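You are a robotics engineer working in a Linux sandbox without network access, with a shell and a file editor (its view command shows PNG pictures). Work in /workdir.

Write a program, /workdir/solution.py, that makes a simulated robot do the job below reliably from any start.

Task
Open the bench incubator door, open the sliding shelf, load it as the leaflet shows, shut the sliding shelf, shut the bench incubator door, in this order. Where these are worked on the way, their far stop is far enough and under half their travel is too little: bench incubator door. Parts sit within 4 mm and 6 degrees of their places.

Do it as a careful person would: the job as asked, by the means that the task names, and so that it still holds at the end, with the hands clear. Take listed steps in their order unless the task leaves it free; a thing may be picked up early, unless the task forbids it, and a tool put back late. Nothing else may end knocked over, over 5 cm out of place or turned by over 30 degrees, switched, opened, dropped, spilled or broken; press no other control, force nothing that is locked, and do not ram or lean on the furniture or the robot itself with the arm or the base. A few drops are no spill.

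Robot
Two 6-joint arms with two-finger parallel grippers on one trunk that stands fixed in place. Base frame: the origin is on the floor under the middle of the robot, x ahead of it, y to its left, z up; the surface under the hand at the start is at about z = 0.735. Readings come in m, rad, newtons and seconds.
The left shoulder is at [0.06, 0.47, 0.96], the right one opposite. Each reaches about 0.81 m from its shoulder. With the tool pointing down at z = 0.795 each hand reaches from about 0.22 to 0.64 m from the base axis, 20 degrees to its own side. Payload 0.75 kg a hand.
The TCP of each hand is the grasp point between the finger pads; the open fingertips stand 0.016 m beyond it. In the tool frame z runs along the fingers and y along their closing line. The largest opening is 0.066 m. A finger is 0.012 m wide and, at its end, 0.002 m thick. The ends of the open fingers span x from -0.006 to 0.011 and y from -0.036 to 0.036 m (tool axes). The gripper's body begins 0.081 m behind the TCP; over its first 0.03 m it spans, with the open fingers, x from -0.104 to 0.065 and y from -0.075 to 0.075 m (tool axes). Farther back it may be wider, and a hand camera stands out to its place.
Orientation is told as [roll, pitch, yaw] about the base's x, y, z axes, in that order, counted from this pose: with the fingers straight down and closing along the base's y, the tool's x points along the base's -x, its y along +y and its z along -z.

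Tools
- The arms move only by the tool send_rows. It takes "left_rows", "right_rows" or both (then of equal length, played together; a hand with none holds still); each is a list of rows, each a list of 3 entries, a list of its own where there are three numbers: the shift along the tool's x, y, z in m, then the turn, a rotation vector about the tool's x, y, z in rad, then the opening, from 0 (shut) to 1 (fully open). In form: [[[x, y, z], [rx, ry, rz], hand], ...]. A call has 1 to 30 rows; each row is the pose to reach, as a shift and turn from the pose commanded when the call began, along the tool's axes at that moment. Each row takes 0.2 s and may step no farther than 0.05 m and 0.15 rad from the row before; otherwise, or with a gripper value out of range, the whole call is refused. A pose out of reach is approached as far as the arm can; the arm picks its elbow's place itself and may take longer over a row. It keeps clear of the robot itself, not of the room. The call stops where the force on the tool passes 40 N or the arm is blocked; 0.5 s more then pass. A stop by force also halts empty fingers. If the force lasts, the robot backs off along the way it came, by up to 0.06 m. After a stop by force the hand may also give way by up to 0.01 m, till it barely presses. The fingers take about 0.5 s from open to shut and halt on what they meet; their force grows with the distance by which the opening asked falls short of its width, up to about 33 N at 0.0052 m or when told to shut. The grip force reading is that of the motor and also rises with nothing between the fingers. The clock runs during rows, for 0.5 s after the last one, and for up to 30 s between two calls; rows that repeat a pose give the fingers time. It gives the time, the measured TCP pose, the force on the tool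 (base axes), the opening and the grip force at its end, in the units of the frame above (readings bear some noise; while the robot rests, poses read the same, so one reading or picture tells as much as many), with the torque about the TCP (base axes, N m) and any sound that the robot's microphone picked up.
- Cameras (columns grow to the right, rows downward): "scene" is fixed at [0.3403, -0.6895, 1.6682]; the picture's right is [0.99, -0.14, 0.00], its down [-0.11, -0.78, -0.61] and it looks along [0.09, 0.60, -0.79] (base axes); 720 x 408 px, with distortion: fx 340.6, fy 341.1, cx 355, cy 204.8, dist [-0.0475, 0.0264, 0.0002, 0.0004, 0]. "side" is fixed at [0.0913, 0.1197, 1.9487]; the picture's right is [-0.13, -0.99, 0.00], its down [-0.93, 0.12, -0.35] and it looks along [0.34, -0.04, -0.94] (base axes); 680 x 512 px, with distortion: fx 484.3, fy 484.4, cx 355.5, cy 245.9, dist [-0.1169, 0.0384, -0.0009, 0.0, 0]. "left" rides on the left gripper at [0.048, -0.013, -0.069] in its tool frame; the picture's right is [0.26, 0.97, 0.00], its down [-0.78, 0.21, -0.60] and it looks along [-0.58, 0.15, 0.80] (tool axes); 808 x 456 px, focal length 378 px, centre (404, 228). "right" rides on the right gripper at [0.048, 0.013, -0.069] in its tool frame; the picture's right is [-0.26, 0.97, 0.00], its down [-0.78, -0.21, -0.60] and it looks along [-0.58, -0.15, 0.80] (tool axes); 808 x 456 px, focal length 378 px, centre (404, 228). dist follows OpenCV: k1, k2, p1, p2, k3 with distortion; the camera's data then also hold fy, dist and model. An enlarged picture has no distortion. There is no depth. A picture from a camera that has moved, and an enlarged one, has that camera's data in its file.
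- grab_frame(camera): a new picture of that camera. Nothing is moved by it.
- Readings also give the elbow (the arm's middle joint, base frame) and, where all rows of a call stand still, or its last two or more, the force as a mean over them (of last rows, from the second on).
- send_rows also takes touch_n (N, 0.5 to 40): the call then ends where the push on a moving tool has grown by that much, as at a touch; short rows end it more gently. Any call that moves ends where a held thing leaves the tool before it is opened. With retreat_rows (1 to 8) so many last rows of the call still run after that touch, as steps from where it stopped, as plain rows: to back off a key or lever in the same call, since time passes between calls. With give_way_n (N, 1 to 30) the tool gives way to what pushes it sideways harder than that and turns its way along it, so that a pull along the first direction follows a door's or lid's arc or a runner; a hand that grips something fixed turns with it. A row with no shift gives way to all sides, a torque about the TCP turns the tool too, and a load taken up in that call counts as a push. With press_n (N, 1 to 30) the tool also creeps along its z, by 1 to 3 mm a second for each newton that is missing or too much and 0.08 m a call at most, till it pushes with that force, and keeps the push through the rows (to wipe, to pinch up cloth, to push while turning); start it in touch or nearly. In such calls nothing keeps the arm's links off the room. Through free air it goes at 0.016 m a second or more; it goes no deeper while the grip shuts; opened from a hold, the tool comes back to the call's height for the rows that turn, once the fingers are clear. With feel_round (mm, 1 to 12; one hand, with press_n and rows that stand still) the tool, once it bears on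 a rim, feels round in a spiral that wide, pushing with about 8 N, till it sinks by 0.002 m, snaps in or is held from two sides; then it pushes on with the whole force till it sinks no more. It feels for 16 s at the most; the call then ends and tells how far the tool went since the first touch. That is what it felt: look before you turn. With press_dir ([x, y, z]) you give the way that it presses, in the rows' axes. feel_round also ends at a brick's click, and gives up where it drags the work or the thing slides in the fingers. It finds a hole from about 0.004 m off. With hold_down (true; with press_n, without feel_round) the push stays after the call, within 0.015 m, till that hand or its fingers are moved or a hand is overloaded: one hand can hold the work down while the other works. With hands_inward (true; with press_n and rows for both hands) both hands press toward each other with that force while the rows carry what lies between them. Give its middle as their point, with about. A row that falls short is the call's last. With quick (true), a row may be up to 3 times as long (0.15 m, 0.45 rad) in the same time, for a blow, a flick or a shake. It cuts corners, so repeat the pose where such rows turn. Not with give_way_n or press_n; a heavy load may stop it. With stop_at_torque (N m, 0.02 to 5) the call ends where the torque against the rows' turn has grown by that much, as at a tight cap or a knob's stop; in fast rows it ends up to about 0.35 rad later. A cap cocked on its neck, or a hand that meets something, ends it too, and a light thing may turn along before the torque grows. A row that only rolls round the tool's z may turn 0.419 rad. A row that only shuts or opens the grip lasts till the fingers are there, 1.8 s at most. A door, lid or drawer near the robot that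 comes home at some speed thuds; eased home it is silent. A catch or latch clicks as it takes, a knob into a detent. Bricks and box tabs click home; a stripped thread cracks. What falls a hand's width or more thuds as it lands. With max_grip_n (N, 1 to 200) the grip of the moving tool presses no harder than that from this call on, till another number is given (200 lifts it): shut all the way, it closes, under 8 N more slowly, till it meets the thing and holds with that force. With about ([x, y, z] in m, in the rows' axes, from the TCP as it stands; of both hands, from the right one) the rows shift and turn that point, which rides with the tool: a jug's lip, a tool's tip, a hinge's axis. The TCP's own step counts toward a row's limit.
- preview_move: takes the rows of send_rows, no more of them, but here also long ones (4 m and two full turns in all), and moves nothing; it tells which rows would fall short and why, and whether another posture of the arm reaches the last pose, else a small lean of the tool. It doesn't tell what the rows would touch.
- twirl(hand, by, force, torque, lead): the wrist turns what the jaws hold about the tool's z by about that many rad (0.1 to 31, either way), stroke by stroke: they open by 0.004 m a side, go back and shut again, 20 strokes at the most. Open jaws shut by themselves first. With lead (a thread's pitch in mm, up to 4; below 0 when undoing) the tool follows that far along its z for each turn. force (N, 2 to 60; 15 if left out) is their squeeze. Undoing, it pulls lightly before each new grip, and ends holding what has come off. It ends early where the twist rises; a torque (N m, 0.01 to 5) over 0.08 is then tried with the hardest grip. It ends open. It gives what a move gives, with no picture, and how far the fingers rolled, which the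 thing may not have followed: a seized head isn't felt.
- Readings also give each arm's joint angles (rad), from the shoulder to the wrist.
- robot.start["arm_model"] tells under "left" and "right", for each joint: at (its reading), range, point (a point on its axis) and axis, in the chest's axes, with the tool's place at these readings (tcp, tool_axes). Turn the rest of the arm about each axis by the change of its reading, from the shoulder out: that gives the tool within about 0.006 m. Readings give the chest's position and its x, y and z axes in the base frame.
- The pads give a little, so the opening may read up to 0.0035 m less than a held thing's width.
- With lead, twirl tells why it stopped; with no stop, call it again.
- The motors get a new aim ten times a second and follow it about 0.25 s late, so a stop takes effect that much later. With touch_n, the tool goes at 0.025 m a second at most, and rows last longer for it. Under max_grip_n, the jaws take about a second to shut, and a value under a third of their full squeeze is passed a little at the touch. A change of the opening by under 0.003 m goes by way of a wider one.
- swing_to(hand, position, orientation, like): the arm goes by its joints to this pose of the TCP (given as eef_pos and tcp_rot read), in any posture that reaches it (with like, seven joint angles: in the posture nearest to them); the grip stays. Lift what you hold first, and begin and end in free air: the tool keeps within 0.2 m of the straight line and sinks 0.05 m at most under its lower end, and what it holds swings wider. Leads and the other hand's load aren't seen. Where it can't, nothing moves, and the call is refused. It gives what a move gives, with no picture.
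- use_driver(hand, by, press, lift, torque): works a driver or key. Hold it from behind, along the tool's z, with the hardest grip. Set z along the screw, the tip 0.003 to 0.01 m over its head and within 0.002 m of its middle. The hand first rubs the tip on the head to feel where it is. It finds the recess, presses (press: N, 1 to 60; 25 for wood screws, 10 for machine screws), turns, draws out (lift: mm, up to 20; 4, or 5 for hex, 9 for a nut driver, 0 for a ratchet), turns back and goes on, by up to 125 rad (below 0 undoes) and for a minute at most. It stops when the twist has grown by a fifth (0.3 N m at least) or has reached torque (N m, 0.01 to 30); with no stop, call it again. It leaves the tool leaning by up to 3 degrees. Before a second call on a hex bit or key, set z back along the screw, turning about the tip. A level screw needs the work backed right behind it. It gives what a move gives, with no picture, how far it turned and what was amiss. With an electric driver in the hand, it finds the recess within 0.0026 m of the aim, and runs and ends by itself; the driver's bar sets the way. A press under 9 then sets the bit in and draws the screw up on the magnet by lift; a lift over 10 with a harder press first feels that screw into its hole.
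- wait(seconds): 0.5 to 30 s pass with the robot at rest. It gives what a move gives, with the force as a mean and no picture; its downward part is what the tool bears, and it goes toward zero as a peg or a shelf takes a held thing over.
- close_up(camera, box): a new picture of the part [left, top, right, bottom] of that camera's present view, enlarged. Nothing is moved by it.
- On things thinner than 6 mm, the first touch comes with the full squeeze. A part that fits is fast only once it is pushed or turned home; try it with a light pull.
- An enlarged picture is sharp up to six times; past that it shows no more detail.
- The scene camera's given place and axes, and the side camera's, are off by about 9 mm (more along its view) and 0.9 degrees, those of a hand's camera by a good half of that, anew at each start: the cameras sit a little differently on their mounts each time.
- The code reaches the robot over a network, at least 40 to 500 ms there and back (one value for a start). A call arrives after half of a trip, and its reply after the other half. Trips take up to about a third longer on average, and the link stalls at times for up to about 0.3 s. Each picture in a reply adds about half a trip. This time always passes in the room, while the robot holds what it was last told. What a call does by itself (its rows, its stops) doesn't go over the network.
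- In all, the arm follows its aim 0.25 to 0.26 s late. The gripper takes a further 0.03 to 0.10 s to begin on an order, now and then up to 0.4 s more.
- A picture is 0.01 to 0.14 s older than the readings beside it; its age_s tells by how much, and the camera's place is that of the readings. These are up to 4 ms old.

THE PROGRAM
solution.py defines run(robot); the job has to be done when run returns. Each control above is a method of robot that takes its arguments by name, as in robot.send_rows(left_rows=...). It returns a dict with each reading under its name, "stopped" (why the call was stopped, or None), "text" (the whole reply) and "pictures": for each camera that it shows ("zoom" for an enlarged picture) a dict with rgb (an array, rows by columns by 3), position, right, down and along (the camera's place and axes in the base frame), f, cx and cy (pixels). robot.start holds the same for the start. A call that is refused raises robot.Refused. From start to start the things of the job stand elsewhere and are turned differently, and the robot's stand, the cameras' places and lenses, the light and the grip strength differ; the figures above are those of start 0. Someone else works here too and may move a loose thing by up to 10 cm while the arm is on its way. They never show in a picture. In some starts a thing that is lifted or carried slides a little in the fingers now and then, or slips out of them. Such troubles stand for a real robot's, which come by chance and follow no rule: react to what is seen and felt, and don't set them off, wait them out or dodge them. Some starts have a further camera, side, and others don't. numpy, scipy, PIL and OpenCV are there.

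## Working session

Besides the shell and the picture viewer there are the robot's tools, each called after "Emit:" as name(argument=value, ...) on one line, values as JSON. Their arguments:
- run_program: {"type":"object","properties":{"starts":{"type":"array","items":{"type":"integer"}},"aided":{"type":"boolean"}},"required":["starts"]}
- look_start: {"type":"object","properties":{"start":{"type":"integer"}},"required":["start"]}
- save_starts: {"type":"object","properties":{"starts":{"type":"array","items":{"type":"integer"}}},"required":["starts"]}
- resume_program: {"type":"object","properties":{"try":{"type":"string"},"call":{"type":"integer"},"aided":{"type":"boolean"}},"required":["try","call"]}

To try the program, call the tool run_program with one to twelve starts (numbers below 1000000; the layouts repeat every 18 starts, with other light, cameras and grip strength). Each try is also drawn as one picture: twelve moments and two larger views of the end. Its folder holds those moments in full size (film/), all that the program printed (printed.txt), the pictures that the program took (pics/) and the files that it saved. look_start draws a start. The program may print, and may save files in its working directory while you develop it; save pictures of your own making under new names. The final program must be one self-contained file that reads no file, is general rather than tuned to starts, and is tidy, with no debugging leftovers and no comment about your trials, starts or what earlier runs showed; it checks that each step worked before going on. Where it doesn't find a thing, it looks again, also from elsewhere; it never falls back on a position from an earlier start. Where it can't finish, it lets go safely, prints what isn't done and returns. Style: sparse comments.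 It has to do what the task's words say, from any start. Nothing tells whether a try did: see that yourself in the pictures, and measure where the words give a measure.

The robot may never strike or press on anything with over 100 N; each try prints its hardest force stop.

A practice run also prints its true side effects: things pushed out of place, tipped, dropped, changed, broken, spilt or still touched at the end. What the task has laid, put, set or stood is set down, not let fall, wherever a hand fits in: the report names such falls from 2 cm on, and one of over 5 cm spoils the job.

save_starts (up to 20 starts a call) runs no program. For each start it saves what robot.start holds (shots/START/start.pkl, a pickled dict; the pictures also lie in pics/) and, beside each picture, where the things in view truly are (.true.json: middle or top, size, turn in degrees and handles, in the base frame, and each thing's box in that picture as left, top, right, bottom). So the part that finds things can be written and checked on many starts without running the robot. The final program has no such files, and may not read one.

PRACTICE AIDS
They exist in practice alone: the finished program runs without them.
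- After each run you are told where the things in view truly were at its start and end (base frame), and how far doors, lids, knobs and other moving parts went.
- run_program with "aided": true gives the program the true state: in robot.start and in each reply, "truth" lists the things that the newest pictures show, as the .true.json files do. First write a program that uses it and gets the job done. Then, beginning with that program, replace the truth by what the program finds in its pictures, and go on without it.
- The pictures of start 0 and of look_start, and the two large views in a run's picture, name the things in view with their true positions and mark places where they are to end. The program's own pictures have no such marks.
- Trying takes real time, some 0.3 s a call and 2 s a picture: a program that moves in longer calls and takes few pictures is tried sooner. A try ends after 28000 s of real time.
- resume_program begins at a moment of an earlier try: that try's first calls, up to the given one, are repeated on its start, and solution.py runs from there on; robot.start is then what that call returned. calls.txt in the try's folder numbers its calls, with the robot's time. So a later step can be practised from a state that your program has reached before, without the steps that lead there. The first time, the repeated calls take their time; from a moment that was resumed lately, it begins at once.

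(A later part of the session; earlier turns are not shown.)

```bash
cd /workdir && cat src/a_arm.py
```

```text
"""Load a bench incubator as its leaflet shows, with two soft arms and their hand cameras.

A sweep of pictures calibrates both arms and finds the incubator and the parts by their edges.
Each move is planned against a box model of the bench, and each step is checked in new pictures.
"""
import contextlib
import copy
import functools
import itertools

import cv2
import numpy as np
from scipy import ndimage, sparse
from scipy.sparse.csgraph import dijkstra
from scipy.spatial.transform import Rotation

DOWN = np.diag([-1.0, 1.0, -1.0])
UP = np.array([0, 0, 1.0])
SPAN = 0.066
TIP = 0.0164
PAD = 0.0033
WRIST = np.array([0, 0, 0, 1, 1, 1])
RANDOM = np.random.default_rng(0)


class Mishap(Exception):
    """A step went wrong."""


class Retry(Mishap):
    """A step went wrong in a way that a fresh attempt can mend."""


# ---------------------------------------------------------------- geometry

def turn(vector):
    return cv2.Rodrigues(np.asarray(vector, float).reshape(3, 1))[0]


def rotvec(matrix):
    return Rotation.from_matrix(matrix).as_rotvec()


def about(axis, angles):
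    angles = np.asarray(angles, float)
    i, j = (axis + 1) % 3, (axis + 2) % 3
    out = np.zeros(angles.shape + (3, 3))
    out[..., axis, axis] = 1
    out[..., i, i] = out[..., j, j] = np.cos(angles)
    out[..., j, i] = np.sin(angles)
    out[..., i, j] = -np.sin(angles)
    return out


def pose(rotation, place=(0, 0, 0)):
    out = np.zeros(np.shape(rotation)[:-2] + (4, 4))
    out[..., :3, :3], out[..., :3, 3], out[..., 3, 3] = rotation, place, 1
    return out


def flat(x=0.0, y=0.0, z=0.0, yaw=0.0):
    return pose(about(2, yaw), (x, y, z))


def twist(six):
    return pose(turn(six[3:]), six[:3])


def inverse(frame):
    return np.linalg.inv(frame)


def carry(frame, points):
    return np.asarray(points, float) @ frame[:3, :3].T + frame[:3, 3]


def yaw_of(frame):
    return np.arctan2(frame[1, 0], frame[0, 0])


def norm(vectors):
    return np.linalg.norm(vectors, axis=-1)


def unit(vectors):
    return vectors / (norm(vectors)[..., None] + 1e-12)


def between(first, last, count):
    spin = rotvec(last[:3, :3] @ first[:3, :3].T)
    return np.array([pose(turn(spin * t) @ first[:3, :3], first[:3, 3] * (1 - t) + last[:3, 3] * t)
                     for t in np.linspace(0, 1, count)])


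# ---------------------------------------------------------------- arms

class Link:
    """The robot together with its latest readings."""

    def __init__(self, robot):
        self.robot = robot
        self.readings, self.clicks = robot.start, 0

    def call(self, name, **arguments):
        try:
            reply = getattr(self.robot, name)(**arguments)
        except self.robot.Refused as refusal:
            raise Retry(f"{name} was refused: {refusal}") from None
        if "time_s" in reply:
            self.readings = reply
        self.clicks += "click" in str(reply.get("heard"))
        return reply


class Arm:
    """One arm, steered in true joint angles: the readings plus the calibrated offsets."""

    def __init__(self, link, name):
        self.link, self.name = link, name
        self.side = 1 if name == "left" else -1
        start = link.robot.start
        model = start["arm_model"][name]
        points = np.array(model["point"])
        upper = points[3] - points[1]
        self.shoulder = points[1] + start["chest position"]
        self.upper, self.fore = norm(upper), norm(points[5] - points[3])
        self.hand = norm(model["tcp"] - points[5])
        self.crook = np.arccos(upper[2] / self.upper) - model["at"][1]
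        self.limits = np.array(model["range"])[[0, 1, 3, 4, 5, 6]] + [0.17, -0.17]
        self.offsets = np.zeros(6)
        self.mount = self.given_mount = inverse(self.read_pose()) @ given_camera(start["pictures"][name])
        self.ordered = self.open_shot = None
        self.opening = SPAN
        self.heading = np.zeros(6)
        self.trim = np.zeros(6)
        self.aimed = self.q

    def frames(self, q):
        """Tool pose, a point on each joint's axis, and the axes."""
        q = np.asarray(q, float)
        waist = about(2, q[..., 0])
        fore = waist @ about(1, q[..., 1] + q[..., 2])
        rolled = fore @ about(2, q[..., 3])
        tool = rolled @ about(1, q[..., 4]) @ about(2, q[..., 5])
        elbow = self.shoulder + self.upper * (waist @ about(1, q[..., 1] + self.crook))[..., 2]
        wrist = elbow + self.fore * fore[..., 2]
        shoulder = np.broadcast_to(self.shoulder, elbow.shape)
        points = np.stack([shoulder, shoulder, elbow, wrist, wrist, wrist], -2)
        axes = np.stack([waist[..., 2], waist[..., 1], waist[..., 1],
                         fore[..., 2], rolled[..., 1], tool[..., 2]], -2)
        return pose(tool, wrist + self.hand * tool[..., 2]), points, axes

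    def forward(self, q):
        return self.frames(q)[0]

    def angles(self, tool):
        tool = np.asarray(tool)
        reach = tool[..., :3, 3] - self.hand * tool[..., :3, 2] - self.shoulder
        cosine = (norm(reach) ** 2 - self.upper ** 2 - self.fore ** 2) / (2 * self.upper * self.fore)
        bend = np.arccos(np.clip(cosine, -1, 1))
        waist = np.arctan2(reach[..., 1], reach[..., 0])
        lean = (np.arctan2(norm(reach[..., :2]), reach[..., 2])
                - np.arctan2(self.fore * np.sin(bend), self.upper + self.fore * np.cos(bend)))
        rest = np.swapaxes(about(2, waist) @ about(1, lean + bend), -1, -2) @ tool[..., :3, :3]
        return np.stack([waist, lean - self.crook, bend + self.crook,
                         np.arctan2(rest[..., 1, 2], rest[..., 0, 2]),
                         np.arccos(np.clip(rest[..., 2, 2], -1, 1)),
                         np.arctan2(rest[..., 2, 1], -rest[..., 2, 0])], -1)

    def allows(self, q, slack=0.0):
        inside = (q > self.limits[:, 0] - slack) & (q < self.limits[:, 1] + slack)
        return inside.all(-1) & (q[..., 2] - self.crook > 0.52 - slack) & (q[..., 4] > 0.3 - slack)

    def read_pose(self):
        readings = self.link.readings
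        rotation = Rotation.from_euler("xyz", readings[self.name + "_tcp_rot"]).as_matrix() @ DOWN
        return pose(rotation, readings[self.name + "_eef_pos"])

    @property
    def q(self):
        return self.angles(self.read_pose()) + self.offsets

    @property
    def tool(self):
        return self.forward(self.q)

    @property
    def gap(self):
        return self.link.readings[self.name + "_opening"]

    @property
    def force(self):
        return np.array(self.link.readings[self.name + "_wrist_force"])

    def order_for(self, q, heading):
        """The pose to command so that sag and friction leave the joints at q."""
        tool, points, axes = self.frames(q)
        weights = ((2, 7.8, (points[1] + points[2]) / 2), (3, 8.8, (points[2] + points[3]) / 2),
                   (5, 8.8, carry(tool, [-0.01, 0, -0.11])))
        torque = np.zeros(6)
        for joints, weight, place in weights:
            torque[:joints] += (axes * np.cross(place - points, [0, 0, -weight])).sum(1)[:joints]
        sag = torque * [0, 0.003, 0.0022, 0.011, 0, 0]
        friction = np.abs(torque) * [0, 0.0016, 0, 0, 0, 0] + [0.0037, 0.008, 0.009, 0.0027, 0.004, 0.0035]
        return self.forward(q - self.offsets - sag + friction * heading + self.trim)

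    def resync(self):
        """Make the commanded pose known again, where the arm stands."""
        self.heading, self.trim, self.aimed = np.zeros(6), np.zeros(6), self.q
        order = self.order_for(self.q, self.heading)
        angles = Rotation.from_matrix(order[:3, :3] @ DOWN).as_euler("xyz")
        self.ordered = self.read_pose()
        self.link.call("swing_to", hand=self.name, position=order[:3, 3].tolist(), orientation=angles.tolist())
        self.ordered = order

    def play(self, path):
        """Send one row for each set of joint angles."""
        if self.ordered is None:
            self.resync()
        orders, last = [self.ordered], self.aimed
        for q in path:
            self.heading = np.clip(self.heading + (q - last) / 0.0005, -1, 1)
            order, last = self.order_for(q, self.heading), q
            step = inverse(orders[-1]) @ order
            count = int(max(norm(step[:3, 3]) / 0.048, norm(rotvec(step[:3, :3])) / 0.145))
            orders.extend(between(orders[-1], order, count + 2)[1:])
        self.aimed = last
        for first in range(1, len(orders), 30):
            self.send(orders[first:first + 30])

    def send(self, orders):
        steps = inverse(self.ordered) @ np.array(orders)
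        rows = [[step[:3, 3].tolist(), rotvec(step[:3, :3]).tolist(), self.opening / SPAN] for step in steps]
        reply = self.link.call("send_rows", **{self.name + "_rows": rows})
        self.ordered = None if reply["stopped"] else orders[-1]
        if reply["stopped"]:
            self.aimed = self.q
            raise Retry(f"the {self.name} arm was stopped: {reply['stopped']}")

    def follow(self, corners, pace=0.035):
        """Go through joint angles, easing in and out; pace is the longest step of a row."""
        corners = np.vstack([self.aimed, corners])
        steps = np.diff(corners, axis=0)
        sizes = np.maximum(norm(steps * [0.5, 0.4, 0.3, 0.2, 0.2, 0]), 0.27 * np.abs(steps[:, 0] - steps[:, 5]))
        along = np.r_[0, np.cumsum(sizes + 1e-9)]
        for count in itertools.count(2):
            row = np.arange(count)
            speeds = np.minimum(pace, np.minimum(0.008 * (row + 1) ** 1.3, 0.0012 * (count - row) ** 2))
            if speeds.sum() >= along[-1]:
                break
        marks = np.cumsum(speeds) / speeds.sum() * along[-1]
        self.play(np.stack([np.interp(marks, along, joint) for joint in corners.T], 1))

    def line(self, goal, pace=0.02):
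        self.follow(self.angles(between(self.forward(self.aimed), goal, 9)[1:]), pace)

    def correct(self):
        """Push on with the joints that fell short, and bring back those that went too far."""
        error = self.aimed - self.q
        turning = (error * self.heading < 0.9 * np.abs(error)) & (np.abs(error) > 0.004)
        self.heading = np.where(turning, np.sign(error), self.heading)
        self.trim += 0.7 * error.clip(-0.008, 0.008) * ~turning
        self.play([self.aimed] * 2)

    def relax(self):
        """Order the pose that the arm has, so that it stops pushing."""
        self.aimed, self.heading = self.q, np.zeros(6)
        self.play([self.aimed])

    def aim(self, goal, point):
        """Trim the wrist so that the shoulder alone takes a point of the hand to its place at goal.

        The heavy joints stick and slip, so they rest; a fading shake frees the light ones of friction.
        """
        self.aimed, self.heading = self.q, np.zeros(6)
        for done in range(9):
            q = self.q
            for _ in range(2):
                tool, points, axes = self.frames(q)
                here = carry(tool, point)
                effect = np.c_[np.cross(axes, here - points), 0.05 * axes[:, 2]].T * [0, 1, 0, 1, 1, 1]
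                error = np.r_[carry(goal, point) - here, 0.05 * rotvec(goal[:3, :3] @ tool[:3, :3].T)[2]]
                q = q + np.linalg.solve(effect.T @ effect + 1e-4 * np.eye(6), effect.T @ error)
            change = np.clip((q - self.q) * WRIST, -0.05, 0.05)
            dbg('      aim', effect @ change * 1e3, (q - self.q) * 1e3)  # DEV
            if done and norm((effect @ change)[[0, 1, 3]]) < 0.00035 + 0.00006 * done:
                break
            self.trim += (self.aimed - self.q) * (1 - 0.6 * WRIST)
            self.aimed = self.q + change
            self.send([self.order_for(self.aimed + WRIST * shake / 1000, self.heading)
                       for shake in (17, -17, 14, -13, 11, -10, 8, -6, 4, 0)])

    def dip(self, height):
        """Lower the hand to a height by the shoulder alone."""
        tool = self.forward(self.aimed)
        self.follow(self.aimed + np.eye(6)[1] * (tool[2, 3] - height) / norm((tool[:3, 3] - self.shoulder)[:2]), 0.003)

    def stir(self):
        """Feel for an opening: the wrist leads the fingertips out along a small spiral and back."""
        radii = np.r_[np.linspace(0.008, 0.021, 20), np.linspace(0.018, 0, 8)]
        self.send([self.order_for(self.aimed + radius * np.array([0, 0, 0, np.cos(row), np.sin(row), 0]), self.heading)
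                   for row, radius in enumerate(radii)])

    def grip(self, opening):
        if self.ordered is None:
            self.resync()
        self.opening = float(np.clip(opening, 0, SPAN))
        self.send([self.ordered])

    def look(self):
        shot = Shot(self, self.link.call("grab_frame", camera=self.name)["pictures"][self.name])
        if self.opening == SPAN:
            self.open_shot = shot
        return shot


def given_camera(picture):
    axes = np.stack([picture["right"], picture["down"], picture["along"]], 1)
    return pose(Rotation.from_matrix(axes).as_matrix(), picture["position"])
```

```bash
cd /workdir && python3 - <<'E'
from ed import *
import inspect
print(inspect.getsource(sub))
E
./lg 033_start217 | sed -n '/loading part 1/,/loading part 2/p' | grep -v ' reach\| aim' | cut -c1-220 | head -90
```

```text
def sub(f, a, b, n=1):
    f='/workdir/src/'+f if '/' not in f else f
    s=open(f).read(); assert s.count(a)==n, (f, a, s.count(a)); open(f,'w').write(s.replace(a,b))

[161] ==== STEP 5 loading part 1 (pan) t 402.6 cpu 51
[161] MOVE pan left 8 (50, 0, 12, 0.0, 0, 0.0, 0.0) [377.6 550.] (([421.3, 133.2]), 1.56)
[165] fit pan 1 0.76 108 [-3.5 -0.6 -1.3 -0. -0. 1.7] off [-2.3, -4.0, -1.4] -0.2deg tilt0
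[167] fit pan 1 0.82 79 [2.6 -0.1 -2.1 -0. -0. -1.7] off [0.2, -4.1, -2.1] -0.3deg tilt0
[167] fit pan 2 0.74 187 [2.3 -0. -1.8 -0. -0. -1.7] off [-0.1, -4.0, -1.8] -0.3deg tilt0
[170] gripped pan 0.0496 0.05
[172] load pan 0.72 75 [0.9 0.2 -2. -0.3 -11.7 0.9] 0.0496 [0.8, -3.8, -2.5] 0.4deg tilt0
[177] load pan 0.6 75 [-0.1 -0.1 0.2 0. 0.5 -0.5] 0.0496 [0.9, -5.8, -1.8] 0.3deg tilt1
[179] down -2.0395
[182] MOVE pan left 0 (2.4, 64, 24, 0.52, 1, 1.6, 0.0) [420.8 132.6] None
[186] fit pan 1 0.8 104 [-1.8 0.6 2. 5.9 -1.9 2.6] off [-0.9, -3.8, -0.5] -0.3deg tilt0
[189] fit pan 1 0.84 31 [-0.6 0.1 -0.8 -3.3 0.1 3.5] off [-1.5, -3.7, -0.4] -0.1deg tilt0
[189] fit pan 2 0.82 135 [-0.2 0. -1.1 -8. 10.3 1.] off [-1.0, -3.7, -0.7] -0.3deg tilt0
[191] gripped pan 0.0025 0.0024
[193] load pan 0.82 46 [-0. 0.4 -0.3 -85.5 -21. 15.8] 0.0025 [-2.0, -4.6, 0.3] -0.3deg tilt5
[196] load pan 0.81 47 [-0. 0. -0.1 -22.3 0.8 1.4] 0.0026 [-3.0, -4.5, 0.0] -0.3deg tilt3
[198] load pan 0.83 47 [-0. 0. 0. -7.6 1.8 2.1] 0.0028 [-1.9, -4.5, 0.1] 0.5deg tilt3
[200] load pan 0.81 48 [-0. 0. 0. -4.3 1. 0.7] 0.0028 [-2.2, -4.5, 0.5] -0.3deg tilt3
[202] load pan 0.8 48 [-0. 0. 0. -4.4 1.6 0.3] 0.0028 [-2.1, -4.4, 0.5] 0.0deg tilt3
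[204] load pan 0.82 41 [-0.1 0. -0. -1.6 0.6 0.4] 0.0028 [-1.9, -4.2, 0.2] 0.1deg tilt2
[210] load pan 0.82 35 [0.3 -0. 0.3 2.6 29.9 -3.] 0.0028 [-3.2, -4.0, 0.8] -0.0deg tilt4
[210] highest [0.4 -0.6 6.7] 1.0076
[212] load pan 0.82 45 [0.2 0. 0.2 -1.7 24.1 0.7] 0.0028 [-2.9, -4.3, 0.4] 0.2deg tilt4
[218] load pan 0.82 35 [0.4 -0. 0.4 8.6 40.1 -0.9] 0.0028 [-3.1, -4.1, 1.1] -0.1deg tilt7
[218] highest [0.3 -0.5 5.8] 2.1118
[220] load pan 0.67 44 [0.2 0.1 0.1 -33.5 14. -6.4] 0.0028 [-4.6, -4.4, 2.2] -1.4deg tilt6
[226] load pan 0.76 46 [-1. -0. 0.8 14.2 -29.7 9.3] 0.0028 [-3.8, -3.3, 4.1] -0.8deg tilt9
[226] highest [0.5 0.5 6.3] 3.537
[229] load pan 0.84 42 [2. -0. 0.5 -28.6 92.6 -3.2] 0.0028 [-4.9, -3.9, 2.7] -0.6deg tilt11
[229] !!!! RETRY the hand has no room to set the pan down as it is held
[232] load pan 0.34 46 [-0.1 -0. -0.1 -140.2 -65.5 36.] 0.0032 [-9.1, -4.7, 6.0] -4.4deg tilt17
[233] REPLY ['stopped in row 4 (left hand): the held thing left the tool; the commanded pose is now the measured one']
[233] !!!! RETRY the left arm was stopped: stopped in row 4 (left hand): the held thing left the tool; the commanded pose is now the measured one
[249] shelf 3 0.38 1478 [1.2 0.1 -1.6] [-1.6 -3.5 -1.6] [79.6, 0.1953]
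[260] SEEK pan [489.7 4.6] 4 [(([499. , 4.6, 829.6]), 0.71, 373, '[-0.9, -3.7, -1.4] -0.1deg tilt0'), (([498.3, 4.8, 830.4]), 0.78, 374, '[-1.2, -3.5, -0.6] -0.1deg tilt0')]
[260] MOVE pan left 0 (2.4, 64, 24, 0.52, 1, 1.6, 0.0) [498.3 4.8] None
[263] fit pan 1 0.92 105 [1. -0.4 0.1 6.2 -27.6 3.1] off [-0.6, -3.9, -0.5] 0.1deg tilt0
[267] fit pan 1 0.86 39 [-0.2 0. -0.3 -1.1 0. 0.8] off [-0.8, -3.8, -0.8] 0.1deg tilt0
[267] fit pan 2 0.89 144 [0. -0. -0.4 -5.3 2.4 -1.4] off [-0.6, -3.9, -0.9] -0.0deg tilt0
[269] gripped pan 0.0028 0.0024
[271] load pan 0.78 48 [-0.6 0.7 0.4 -81.8 -19.2 12.8] 0.0028 [-1.1, -4.4, -1.1] 0.2deg tilt5
[275] load pan 0.78 48 [-0. 0.1 -0.1 -22.2 0.9 -0.6] 0.0026 [-1.4, -4.6, -0.6] -0.7deg tilt3
[280] load pan 0.8 43 [-0.1 0. -0. -9.5 2.8 2.4] 0.0026 [-1.7, -4.1, -0.1] -0.5deg tilt2
[282] load pan 0.81 48 [-0. 0. -0. -2.8 1.4 1.8] 0.0026 [-0.9, -3.8, -0.9] 0.4deg tilt2
[284] load pan 0.8 48 [-0. 0. -0. -2. 1.3 0.7] 0.0026 [-1.5, -3.9, -0.8] 0.2deg tilt2
[292] load pan 0.86 31 [0. 0. 0. -2.6 2.7 -1.5] 0.0026 [-0.9, -4.0, -0.4] 0.3deg tilt2
[292] highest [-0. 0.4 1.3] 0.0454
[301] shelf 2 0.42 822 [0.2 -0. -1.3] [-1.5 -3.5 -1.3] [79.6, 0.1952]
[301] check 0.86 216 [-0.5 0.4 -0.4 2.4 4.4 4.]
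[301] CHECK [-0.9, -4.5, 0.3] 0.4deg tilt0 seat [-0.6, -4.8, -0.0] 0.3deg tilt0 err [0.3 0.4 0.3] 0.4666 False
[302] ==== STEP 6 loading part 2 (logger) t 699.0 cpu 65
[707] ==== STEP 14 loading part 10 (orange flask) t 1646.4 cpu 158
[707] MOVE orange flask left 28 (21, -51, 15, 0.0, 0, 0.0, -0.3) [338.4 449.4] None
[710] fit orange flask 1 0.78 177 [1.4 0.1 0.2 -0. 0. -0.9] off [-1.3, -3.8, 0.5] -0.2deg tilt0
[713] fit orange flask 1 0.77 131 [0.1 -0. -0.6 0. 0. 4.7] off [-1.2, -3.9, -0.6] 0.1deg tilt0
[713] fit orange flask 2 0.61 312 [-0.1 0.1 -0.2 0. 0. 5.6] off [-1.4, -3.7, -0.2] 0.1deg tilt0
[718] gripped orange flask 0.0194 0.021
[720] load orange flask 0.79 92 [0.5 0.1 0.3 -3.3 5.8 2.3] 0.0194 [-0.8, -3.9, -1.1] -0.2deg tilt0
[725] load orange flask 0.78 90 [0.1 -0. -0.1 2.1 -0.2 1.] 0.0194 [0.3, -3.3, -0.9] -0.4deg tilt0
[727] load orange flask 0.78 90 [0.1 -0. -0.1 1.4 -0.7 0.8] 0.0194 [-0.2, -3.5, -1.6] 0.3deg tilt0
[732] load orange flask 0.79 90 [0.1 -0. -0. 1.5 0.3 0.5] 0.0194 [0.6, -3.7, -0.9] 0.4deg tilt2
[732] highest [0.8 0.4 0.8] -0.0106
[740] shelf 2 0.42 646 [0.1 -0. -1.8] [-1.4 -3.5 -1.8] [79.5, 0.1935]
[740] check 0.73 338 [-1.5 -0.6 -0.7 -22.2 17.9 -0.7]
[740] CHECK [-1.2, -3.7, 1.6] 0.3deg tilt0 seat [-0.6, -3.4, 0.0] 0.3deg tilt0 err [-0.5 -0.4 1.8] 2.4257 False
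[741] ==== STEP 15 loading part 11 (blue flask) t 1713.1 cpu 161
[741] MOVE blue flask left 119 (21, -51, 15, -0.45, 0, 0.0, -0.55) [451.5 367.9] None
[744] fit blue flask 1 0.78 172 [1.6 -0.5 0.4 -0. 0. -1.9] off [-0.4, -4.3, -0.4] 0.3deg tilt0
[747] fit blue flask 1 0.76 165 [0.6 -0.4 -1.1 0. 0. 3.3] off [0.2, -4.7, -1.1] 0.5deg tilt0
[747] fit blue flask 2 0.71 342 [0. -0.1 -0.7 0. 0. 2.2] off [-0.3, -4.4, -0.7] 0.4deg tilt0
[749] gripped blue flask 0.0197 0.021
[751] load blue flask 0.87 64 [1.7 -0.1 -0.6 -11.3 7.5 0.8] 0.0197 [0.4, -4.8, -1.2] -0.5deg tilt1
[755] load blue flask 0.82 72 [-0.1 -0. -0.1 -0.9 -1.1 0.1] 0.0197 [0.9, -4.5, -1.3] -0.5deg tilt0
[757] load blue flask 0.81 70 [0. 0. -0. -0.2 -0.3 0.] 0.0197 [1.6, -4.2, -1.7] -0.7deg tilt0
[761] load blue flask 0.81 71 [0.1 0. -0. 0.4 -0.2 0.] 0.0196 [1.3, -3.9, -1.8] -0.7deg tilt2
[761] highest [0.8 0.6 53.8] -0.0009
[763] load blue flask 0.79 64 [0. 0. -0. 0.6 -0.1 0.] 0.0196 [0.7, -4.5, -0.8] -0.3deg tilt0
[763] highest [1.2 1.1 -0.6] -0.0128
[771] shelf 2 0.37 515 [-0.5 0. -1.8] [-2. -3.5 -1.8] [79.5, 0.1934]
[771] check 0.75 316 [-2.1 -0.6 -0.4 -9. 4.4 8.2]
[771] CHECK [-1.1, -4.1, 0.7] 0.2deg tilt0 seat [-0.7, -4.7, 0.0] -0.7deg tilt0 err [-0.4 0.4 0.8] 1.0582 False
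[772] ==== STEP 16 loading part 12 (blue flask) t 1785.5 cpu 167
[772] MOVE blue flask left 47 (21, -51, 15, -0.35, 0, 0.0, -0.45) [466.2 448.5] None
[775] fit blue flask 1 0.77 164 [2. 0. -0.1 -0. -0. 0.4] off [-0.9, -3.6, -1.2] -0.1deg tilt0
[778] fit blue flask 1 0.75 167 [0.2 -0.8 -1. 0. 0. 4.6] off [-0.7, -4.4, -1.0] 0.2deg tilt0
[778] fit blue flask 2 0.66 340 [-0.3 -0.5 -0.6 -0. 0. 3.2] off [-1.2, -4.1, -0.6] 0.1deg tilt0
[781] gripped blue flask 0.0196 0.021
[783] load blue flask 0.88 77 [1.3 -0.1 -0.3 -3.7 -0.1 6.8] 0.0196 [0.3, -4.7, -1.8] -0.1deg tilt0
[789] load blue flask 0.85 79 [0. -0. -0.1 1.1 -0.3 0.1] 0.0196 [0.7, -3.8, -1.1] 0.2deg tilt0
[791] load blue flask 0.83 79 [0.1 0. -0.1 0.2 -0.3 0.2] 0.0196 [0.6, -3.3, -1.5] 0.4deg tilt0
```

```bash
cd /workdir && cat src/g_plan.py
```

```text
# ---------------------------------------------------------------- planning

ROOMY = 0.012
TOUCHING = 500
DOOR_OPEN, DOOR_ENOUGH, DOOR_SHUT = np.radians([80, 78, 0.8])
SHELF_OUT, SHELF_ENOUGH = 0.201, 0.192
LEVERS = np.array([0.55, 0.5, 0.4, 0.22, 0.22, 0.11])


class Thing:
    def __init__(self, kind, frame):
        self.kind, self.frame = kind, frame
        self.lost = self.seated = False

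    @property
    def solid(self):
        return carry(self.frame, self.kind.solid)

    @property
    def fallen(self):
        return self.frame[2, 2] < 0.5

    @property
    def points(self):
        return carry(self.frame, self.kind.edges[::5, 0])


class Bench:
    """Where everything is believed to be."""

    def __init__(self, cabinet):
        self.cabinet = cabinet
        self.angle, self.deck = 0.0, self.deck_at(0)
        self.things, self.tray, self.seen_high = [], join(), 0.0

    def door_at(self, angle):
        return self.cabinet @ flat(-0.0038, -0.17, 0, angle)

    def deck_at(self, out):
        return self.cabinet @ flat(0.1187 - out, 0, TABLE + DECK_HEIGHT - self.cabinet[2, 3])

    @property
    def out(self):
        return -(inverse(self.deck_at(0)) @ self.deck)[0, 3]

    def bearing(self, tool):
        """The angle of the door at which its handle would be at this hand."""
        x, y = (inverse(self.door_at(0)) @ tool)[:2, 3]
        return np.arctan2(-x, y)

    def on_shelf(self, thing):
        return thing.frame[2, 3] > self.deck[2, 3] - 0.01

    def slide(self, deck):
        for thing in filter(self.on_shelf, self.things):
            thing.frame = deck @ inverse(self.deck) @ thing.frame
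        self.deck = deck

    def with_deck(self, deck):
        other = copy.copy(self)
        other.things = [copy.copy(thing) if self.on_shelf(thing) else thing for thing in self.things]
        other.slide(deck)
        return other

    def opened(self, out, angle=DOOR_OPEN):
        later = self.with_deck(self.deck_at(out))
        later.angle = angle
        return later

    def fittings(self):
        return join(carry(self.door_at(self.angle), join(DOOR, DOOR_HANDLE)),
                    carry(self.deck, join(SHELF, SHELF_HANDLE)))

    def furniture(self):
        return join(GROUND, self.tray, carry(self.cabinet, join(ROOM, CABINET)), self.fittings())

    def solids(self, without=None):
        return join(self.furniture(), *[thing.solid for thing in self.things if thing is not without])

    def fit(self, thing, shots, doubt):
        tilt, spin = 12 * doubt * self.on_shelf(thing), 20 * doubt * (thing.fallen or not thing.kind.round)
        spread = [doubt, doubt, 0.002 + tilt / 25, tilt, tilt, spin]
        fit = thing.kind.fit(thing.frame, shots, spread, self.solids(thing), flat(*thing.frame[:3, 3]))
        dbg('    fit', thing.kind.name, len(shots), round(fit.support, 2), fit.count, fit.change * 1e3, 'off', off(thing.kind, fit.frame))  # DEV
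        return fit

    def refit(self, thing, shots, doubt):
        fit = self.fit(thing, shots, doubt)
        if fit.support > GOOD_FIT:
            thing.frame, thing.lost = fit.frame, False
            heights = thing.solid[..., 2].min() - TABLE - np.array([0, TRAY_HEIGHT, DECK_HEIGHT])
            thing.frame[2, 3] -= heights[np.abs(heights) < 0.003].sum()
        return fit.support > GOOD_FIT

    def refit_shelf(self, shots, spread, shifts=(0,)):
        """The shelf's height is known, so what the pictures add to it is noted as their error."""
        guesses = [self.deck @ flat(shift) for shift in shifts]
        for _ in range(2):
            fit = best_fit(Fit(SHELF_EDGES, deck, shots, spread, self.with_deck(deck).solids()) for deck in guesses)
            guesses = [fit.frame]
        dbg('    shelf', len(shots), round(fit.support, 2), fit.count, (fit.frame - self.deck)[:3, 3] * 1e3, off(None, fit.frame), moving())  # DEV
        if fit.support > POOR_FIT:
            self.seen_high = (fit.frame - self.deck)[2, 3]
            self.slide(shifted(fit.frame, -self.seen_high * UP))
        return fit.support > POOR_FIT

    def misses(self, thing, shot, blockers):
        """Whether a picture has a good view of a thing's place, and the thing is not there."""
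        blockers, sight = join(blockers, self.solids(thing)), shot.eye - thing.frame[:3, 3]
        if norm(sight) > 0.3 or unit(sight)[2] < 0.6 or shot.shows(thing.points, blockers).mean() < 0.4:
            return False
        fit = thing.kind.fit(thing.frame, [shot], [0.003, 0.003, 0.002, 0, 0, 0.03], blockers,
                             flat(*thing.frame[:3, 3]))
        if fit.support < GOOD_FIT: dbg('    MISSES?', thing.kind.name, round(fit.support, 2), fit.count, sight, off(thing.kind, thing.frame))  # DEV
        return fit.count > 30 and fit.support < POOR_FIT


class Seat:
    """A place in the leaflet's load, on the shelf or on what is in another seat."""

    def __init__(self, kind, nest, offset, base=None):
        self.kind, self.nest, self.offset, self.base = kind, NESTS[nest], offset, base
        self.depth = WELL_DEPTH if base else self.nest.height - offset[2, 3]
        self.filled, self.slack = False, flat()

    def frame(self, bench):
        return (self.base.frame(bench) @ self.base.slack if self.base else bench.deck @ self.nest.frame) @ self.offset

    def takes(self, thing, bench):
        """Whether a thing sits flat in this seat, and if so, where within its play."""
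        offset = min(inverse(self.frame(bench)) @ thing.frame @ self.kind.turns, key=lambda way: abs(yaw_of(way)))
        errors = (carry(offset, self.kind.solid) - self.kind.solid).reshape(-1, 3)
        dbg('    CHECK', off(self.kind, thing.frame), 'seat', off(self.kind, self.frame(bench)), 'err', errors.mean(0) * 1e3, errors[:, 2].max() * 1e3, thing.lost)  # DEV
        self.filled = thing.seated = (not thing.lost and errors[:, 2].max() < min(self.depth, 0.0045)
                                      and norm(errors.mean(0)[:2]) < (0.006 if thing.seated else 0.004))
        if self.filled:
            self.slack = flat(*offset[:2, 3], 0, yaw_of(offset))
            thing.frame = self.frame(bench) @ self.slack
        return self.filled

    def goal(self, bench):
        """Where a full grip can bring the thing: above the pan's seat there is only room for a pinch."""
        return bench.deck @ PAN_WAY[0] if self.kind is PAN else self.frame(bench)


def leaflet():
    carrier, across = Seat(CARRIER, "carrier", flat()), flat(yaw=np.pi / 2)
    return [Seat(PAN, "pan", across), Seat(LOGGER, "logger", across), carrier,
            *[Seat(DISH, "carrier", flat(*well), carrier) for well in WELLS],
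            *[Seat(kind, name, flat(z=0.026 * level)) for name, kind in FLASKS.items() for level in range(3)]]


def shifted(frames, shifts):
    return frames + pose(np.zeros(np.shape(shifts) + (3,)), shifts) * [[1], [1], [1], [0]]


def hazard(arm, tools, gap, world, load=join(), roomy=ROOMY):
    """How risky each pose of the hand is; over TOUCHING where it is out of reach or touches something."""
    q = arm.angles(tools)
    allowed = arm.allows(q)
    result, q = np.full(allowed.shape, 10.0 * TOUCHING), q[allowed]
    costs = 60 * (0.55 - q[:, 4]).clip(0) + 70 * (0.8 - q[:, 2] + arm.crook).clip(0)
    costs += 40 * (0.15 - np.minimum(q - arm.limits[:, 0], arm.limits[:, 1] - q)).clip(0).sum(1)
    for first in range(0, len(q), 1000):
        solids = arm_solids(arm, q[first:first + 1000], min(gap, SPAN), load)
        room = clearance(solids.reshape(-1, 1, 8, 3), world, roomy).reshape(solids.shape[:2])
        costs[first:first + 1000] += (17 * (1 - room / roomy) ** 3 + TOUCHING * (room < 0.0005)).sum(1)
    result[allowed] = costs
    return result


def way_out(arm, tool, gap, world, length, load=join()):
    """The pose that the roomiest straight move of this length, more or less upward, leads to."""
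    ways = unit(np.vstack([UP, -tool[:3, 2], *[np.c_[circle(lean, count=12), np.ones(12)] for lean in (0.3, 0.8, 2)]]))
    tools = shifted(tool, ways[:, None] * np.linspace(0, length, int(length / 0.005))[1:, None])
    return tools[np.argmin(hazard(arm, tools, gap, world, load).mean(1) + 0.7 * (np.arange(len(ways)) > 1)), -1]


def depth_of(kind, frame, world):
    """How far a thing has to rise to be above whatever hems it in."""
    lifts = np.arange(0.004, 0.075, 0.001)
    free = clearance(carry(frame, kind.solid) + lifts[:, None, None, None] * UP, world) > 0.0035
    return lifts[free.argmax()]


def levelled(arm, q, up, wanted):
    """Joint angles with the hand tipped about the wrist, so that its direction up points as wanted."""
    tool, points, _ = arm.frames(q)
    now = tool[:, :3, :3] @ up
    axis = np.cross(now, wanted)
    spin = unit(axis) * np.arctan2(norm(axis), (now * wanted).sum(1))[:, None]
    rotation = Rotation.from_rotvec(spin).as_matrix() @ tool[:, :3, :3]
    return arm.angles(pose(rotation, points[:, 5] + arm.hand * rotation[..., 2]))


class Roadmap:
    """Legs through free air between two sets of joint angles. A load, whose upward axis is up, stays level."""

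    def __init__(self, arm, ends, gap, world, load=join(), up=None):
        self.arm, self.ends, self.gap, self.world, self.load, self.up = arm, np.array(ends), gap, world, load, up
        self.at_ends = self.room(self.ends)

    def room(self, q):
        return clearance(arm_solids(self.arm, q, self.gap, self.load), self.world, 0.03)

    def free(self, q, margin):
        near_ends = (self.at_ends - 0.001 + 0.07 * norm((q[:, None] - self.ends) * LEVERS)).min(1)
        return self.arm.allows(q, 0.06) & (self.room(q) > np.minimum(margin, near_ends))

    def leg(self, first, last):
        share = np.linspace(0, 1, 3 + int(norm((last - first) * LEVERS) / 0.008))[:, None]
        q = first + share * (last - first)
        if self.up is None:
            return q
        ups = self.arm.forward([first, last])[:, :3, :3] @ self.up
        return levelled(self.arm, q, self.up, unit(ups[0] + share * (ups[1] - ups[0])))

    def passable(self, leg, margin):
        return (np.abs(np.diff(leg, axis=0)).max() < 0.25 and self.free(leg[::6], margin).all()
                and self.free(leg, margin).all())

    def stops(self, count, daring):
        share = RANDOM.uniform(-1.5, 2.5, (count, 1)).clip(0, 1)
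        noise = RANDOM.normal(size=(count, 6)) / LEVERS * RANDOM.choice([0, 0.2, 1], (count, 1)) * daring
        tools = self.arm.forward(self.ends[0] + share * (self.ends[1] - self.ends[0]) + noise)
        q = self.arm.angles(shifted(tools, RANDOM.uniform(0, (1.06 - tools[:, 2, 3:]).clip(0.03)) * UP))
        return q if self.up is None else levelled(self.arm, q, self.up, UP)

    def search(self, nodes, margin):
        costs = norm((nodes[:, None] - nodes) * LEVERS) + 0.1
        legs = {}
        for _ in range(2000):
            before, chain = dijkstra(costs, indices=1, return_predecessors=True)[1], [0]
            while before[chain[-1]] >= 0:
                chain.append(before[chain[-1]])
            for a, b in itertools.pairwise(chain):
                if (a, b) not in legs:
                    q = self.leg(nodes[a], nodes[b])
                    if not self.passable(q, margin):
                        costs[a, b] = costs[b, a] = 0
                        break
                    legs[a, b] = q
            else:
                return [legs[pair] for pair in itertools.pairwise(chain)]
        return []

    def exits(self, end, stops, margin):
        """Corners of ways from an end to some of the stops, found by growing branches toward them."""
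        branches, found = [[end]], []
        for number, stop in enumerate(stops):
            branch = min(branches[:1 + number % 3 * len(stops)], key=lambda way: norm((way[-1] - stop) * LEVERS))
            q = self.leg(branch[-1], stop)
            free = self.free(q[:20], margin)
            free = self.free(q, margin) if free.all() else free
            if free.all():
                found.append(branch[1:] + [stop])
                if len(found) == 4:
                    break
            elif free.argmin() > 3:
                branches.append(branch + [q[free.argmin() - 2]])
        return [corner for way in found for corner in way]

    def peril(self, leg):
        """How badly the load would fare if it slipped out on a leg: high up, or near the table's edge."""
        x, _, z, _ = (self.arm.forward(leg) @ np.r_[self.load[0].mean(0), 1]).T
        perils = 0.04 + np.abs(z - TABLE - 0.08) + 8 * (0.025 + 0.3 * (z - TABLE) + TABLE_EDGE - x).clip(0)
        return perils.mean() * (norm((leg[-1] - leg[0]) * LEVERS) + 0.025)

    def safer(self, legs):
        """Add, move and drop corners at random, wherever that lessens the peril."""
        perils = [self.peril(leg) for leg in legs]
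        for _ in range(700):
            first = RANDOM.integers(len(legs))
            part = slice(first, first + RANDOM.integers(1, 4))
            q = np.concatenate(legs[part])
            tool = self.arm.forward(RANDOM.choice(q))
            *shift, yaw = RANDOM.normal(0, [1, 1, 1, 5]) * RANDOM.choice([0.02, 0.05, 0.1])
            corner = self.arm.angles(pose(about(2, yaw) @ tool[:3, :3], tool[:3, 3] + shift))
            if self.arm.allows(corner):
                others = [self.leg(q[0], corner), self.leg(corner, q[-1])]
                lesser = [self.peril(leg) for leg in others]
                if sum(lesser) < 0.99 * sum(perils[part]) and all(self.passable(leg, 0.02) for leg in others):
                    legs[part], perils[part] = others, lesser
        return legs

    def legs(self):
        legs = self.search(self.ends, 0.02)
        for margin, daring in ((0.02, 0.05), (0.015, 0.1), (0.011, 0.07), (0.008, 0.15), (0.005, 0.1)):
            if legs:
                break
            stops = self.stops(200, daring)
            stops = stops[self.free(stops, margin)]
            exits = [self.exits(end, stops[30:], margin) for end in self.ends]
            if all(exits):
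                legs = self.search(np.vstack([self.ends, *exits, stops[:30]]), margin)
        if not legs:
            raise Retry(f"no free way for the {self.arm.name} arm")
        return legs if self.up is None else self.safer(legs)


def hold_costs(kind, holds, frames, world, seated=False):
    """The hazard of each hold (arm, grasp) at each frame, for each of the thing's equal turns."""
    frames, costs = frames[..., None, :, :] @ kind.turns, []
    for arm, grasp in holds:
        tools = frames @ grasp.tool
        cost = hazard(arm, tools, grasp.ajar if seated else grasp.wide, world)
        usable = cost < TOUCHING
        if not seated:
            cost[usable] += np.max([hazard(arm, shifted(tools[usable], lift * UP), grasp.width, world).clip(0, most)
                                    for lift, most in ((0.015, 200), (0.035, 100), (0.06, 60))], 0)
        costs.append(cost)
    return np.array(costs)


def in_the_open(kind, spots, world):
    """At which spots a thing can be lifted straight up, clear of everything."""
    solids = kind.solid @ np.swapaxes(spots[:, None, :3, :3], 2, 3) + spots[:, None, None, :3, 3]
    return np.all([clearance(solids + lift * UP, world) > 0.013 for lift in (0.016, 0.05, 0.08, 0.11)], 0)


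def free_spots(kind, world, lie, tray):
    yaws = np.arange(0, 2 * np.pi / (len(kind.turns) if abs(lie[2, 2]) > 0.5 else 1) - 0.01, np.pi / 8)
    spots = np.array([flat(x, y, TABLE, yaw) for x in np.r_[0.235:0.3:0.01, 0.315:0.56:0.02]
                      for y in np.arange(-0.5, 0.66, 0.025) for yaw in yaws])[::1 if abs(lie[2, 2]) > 0.5 else 5] @ lie
    corners = spots[:, :2, :3] @ kind.solid.reshape(-1, 3).T + spots[:, :2, 3:]
    low, high = corners.min(2), corners.max(2)
    spots[((low > tray[0, 0, :2] + 0.02) & (high < tray[0, -1, :2] - 0.02)).all(1), 2, 3] += kind.raised
    spots = spots[low[:, 0] > TABLE_EDGE + 0.01]
    spots = spots[in_the_open(kind, spots, world)]
    if not len(spots):
        raise Retry(f"there is no free spot for the {kind.name}")
    return spots


def from_above(kind, lie, tool):
    """Whether a hand that holds a thing so stays off the floor with the thing in this lie."""
    return any(carry(frame, PALM)[..., 2].min() > 0.006 for frame in lie @ kind.turns @ tool)


class Move:
    """One carry: which arm takes the thing, how, and to which spot on the table (None: to its goal)."""

    def __init__(self, cost, thing, hold, spot=None):
        self.cost, self.thing, (self.arm, self.grasp), self.spot = cost, thing, hold, spot


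class Router:
    """Ways to bring a thing to a goal, directly or by setting it down for another hold."""

    def __init__(self, arms, thing, goal, now, later, keep_clear=join()):
        self.thing, self.goal, self.keep_clear, self.tray = thing, goal, keep_clear, now.tray
        self.now, self.later = now.solids(thing), later.solids(thing)
        self.holds = list(itertools.product(arms, thing.kind.grasps))
        self.own = np.array([grasp.cost for _, grasp in self.holds])
        self.here = hold_costs(thing.kind, self.holds, thing.frame, self.now).min(1)
        self.there = 2 * hold_costs(thing.kind, self.holds, goal, self.later, True).min(1)
        self.there += [50 * (arm.side < 0) for arm, _ in self.holds]

    def direct(self):
        costs = self.here + self.own + self.there
        return Move(costs.min(), self.thing, self.holds[costs.argmin()])

    def best_at(self, spots, costs, world):
        order = np.argsort(costs.reshape(2, -1))[:, :5] + [[0], [len(costs) // 2]]
        order = order[costs[order] <= max(TOUCHING, costs.min())]
        totals = hold_costs(self.thing.kind, [self.holds[k] for k in order], spots, world).min(2) + costs[order, None]
        return totals.min(0), order[totals.argmin(0)]

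    def barred(self, lie):
        return np.array([0 if from_above(self.thing.kind, lie, grasp.tool) else TOUCHING for _, grasp in self.holds])

    def relay(self, lie=flat()):
        spots = free_spots(self.thing.kind, join(self.now, self.thing.solid, self.keep_clear), lie, self.tray)
        first, choice = self.best_at(spots, self.here + self.own + self.barred(lie), self.now)
        first += 15 + 10 * (norm((spots - self.thing.frame)[:, :2, 3]) + norm((spots - self.goal)[:, :2, 3]))
        first += 100 * (TABLE_EDGE + 0.12 - spots[:, 0, 3]).clip(0)
        usable = first <= max(TOUCHING, first.min())
        spots, first, choice = spots[usable], first[usable], choice[usable]
        placer = self.holds[self.there.argmin()][0]
        regripped = self.there.min() + np.array([80 if arm is placer else 160 for arm, _ in self.holds])
        for onward in (self.there, regripped):
            costs = first + self.best_at(spots, onward + self.own, self.later)[0]
            if costs.min() < TOUCHING:
                break
        return Move(costs.min(), self.thing, self.holds[choice[costs.argmin()]], spots[costs.argmin()])

    def righting(self):
        """The carry that leaves a fallen thing nearest to upright, and fit for the next quarter turn."""
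        lies = self.thing.kind.lies
        for lie in [lie for lie in lies if lie[2, 2] > self.thing.frame[2, 2] - 0.6]:
            self.there = self.barred(lie) + self.barred(lies[int(lie[2, 2] < -0.5)])
            move = self.relay(lie)
            if move.cost < TOUCHING:
                break
        return move
```

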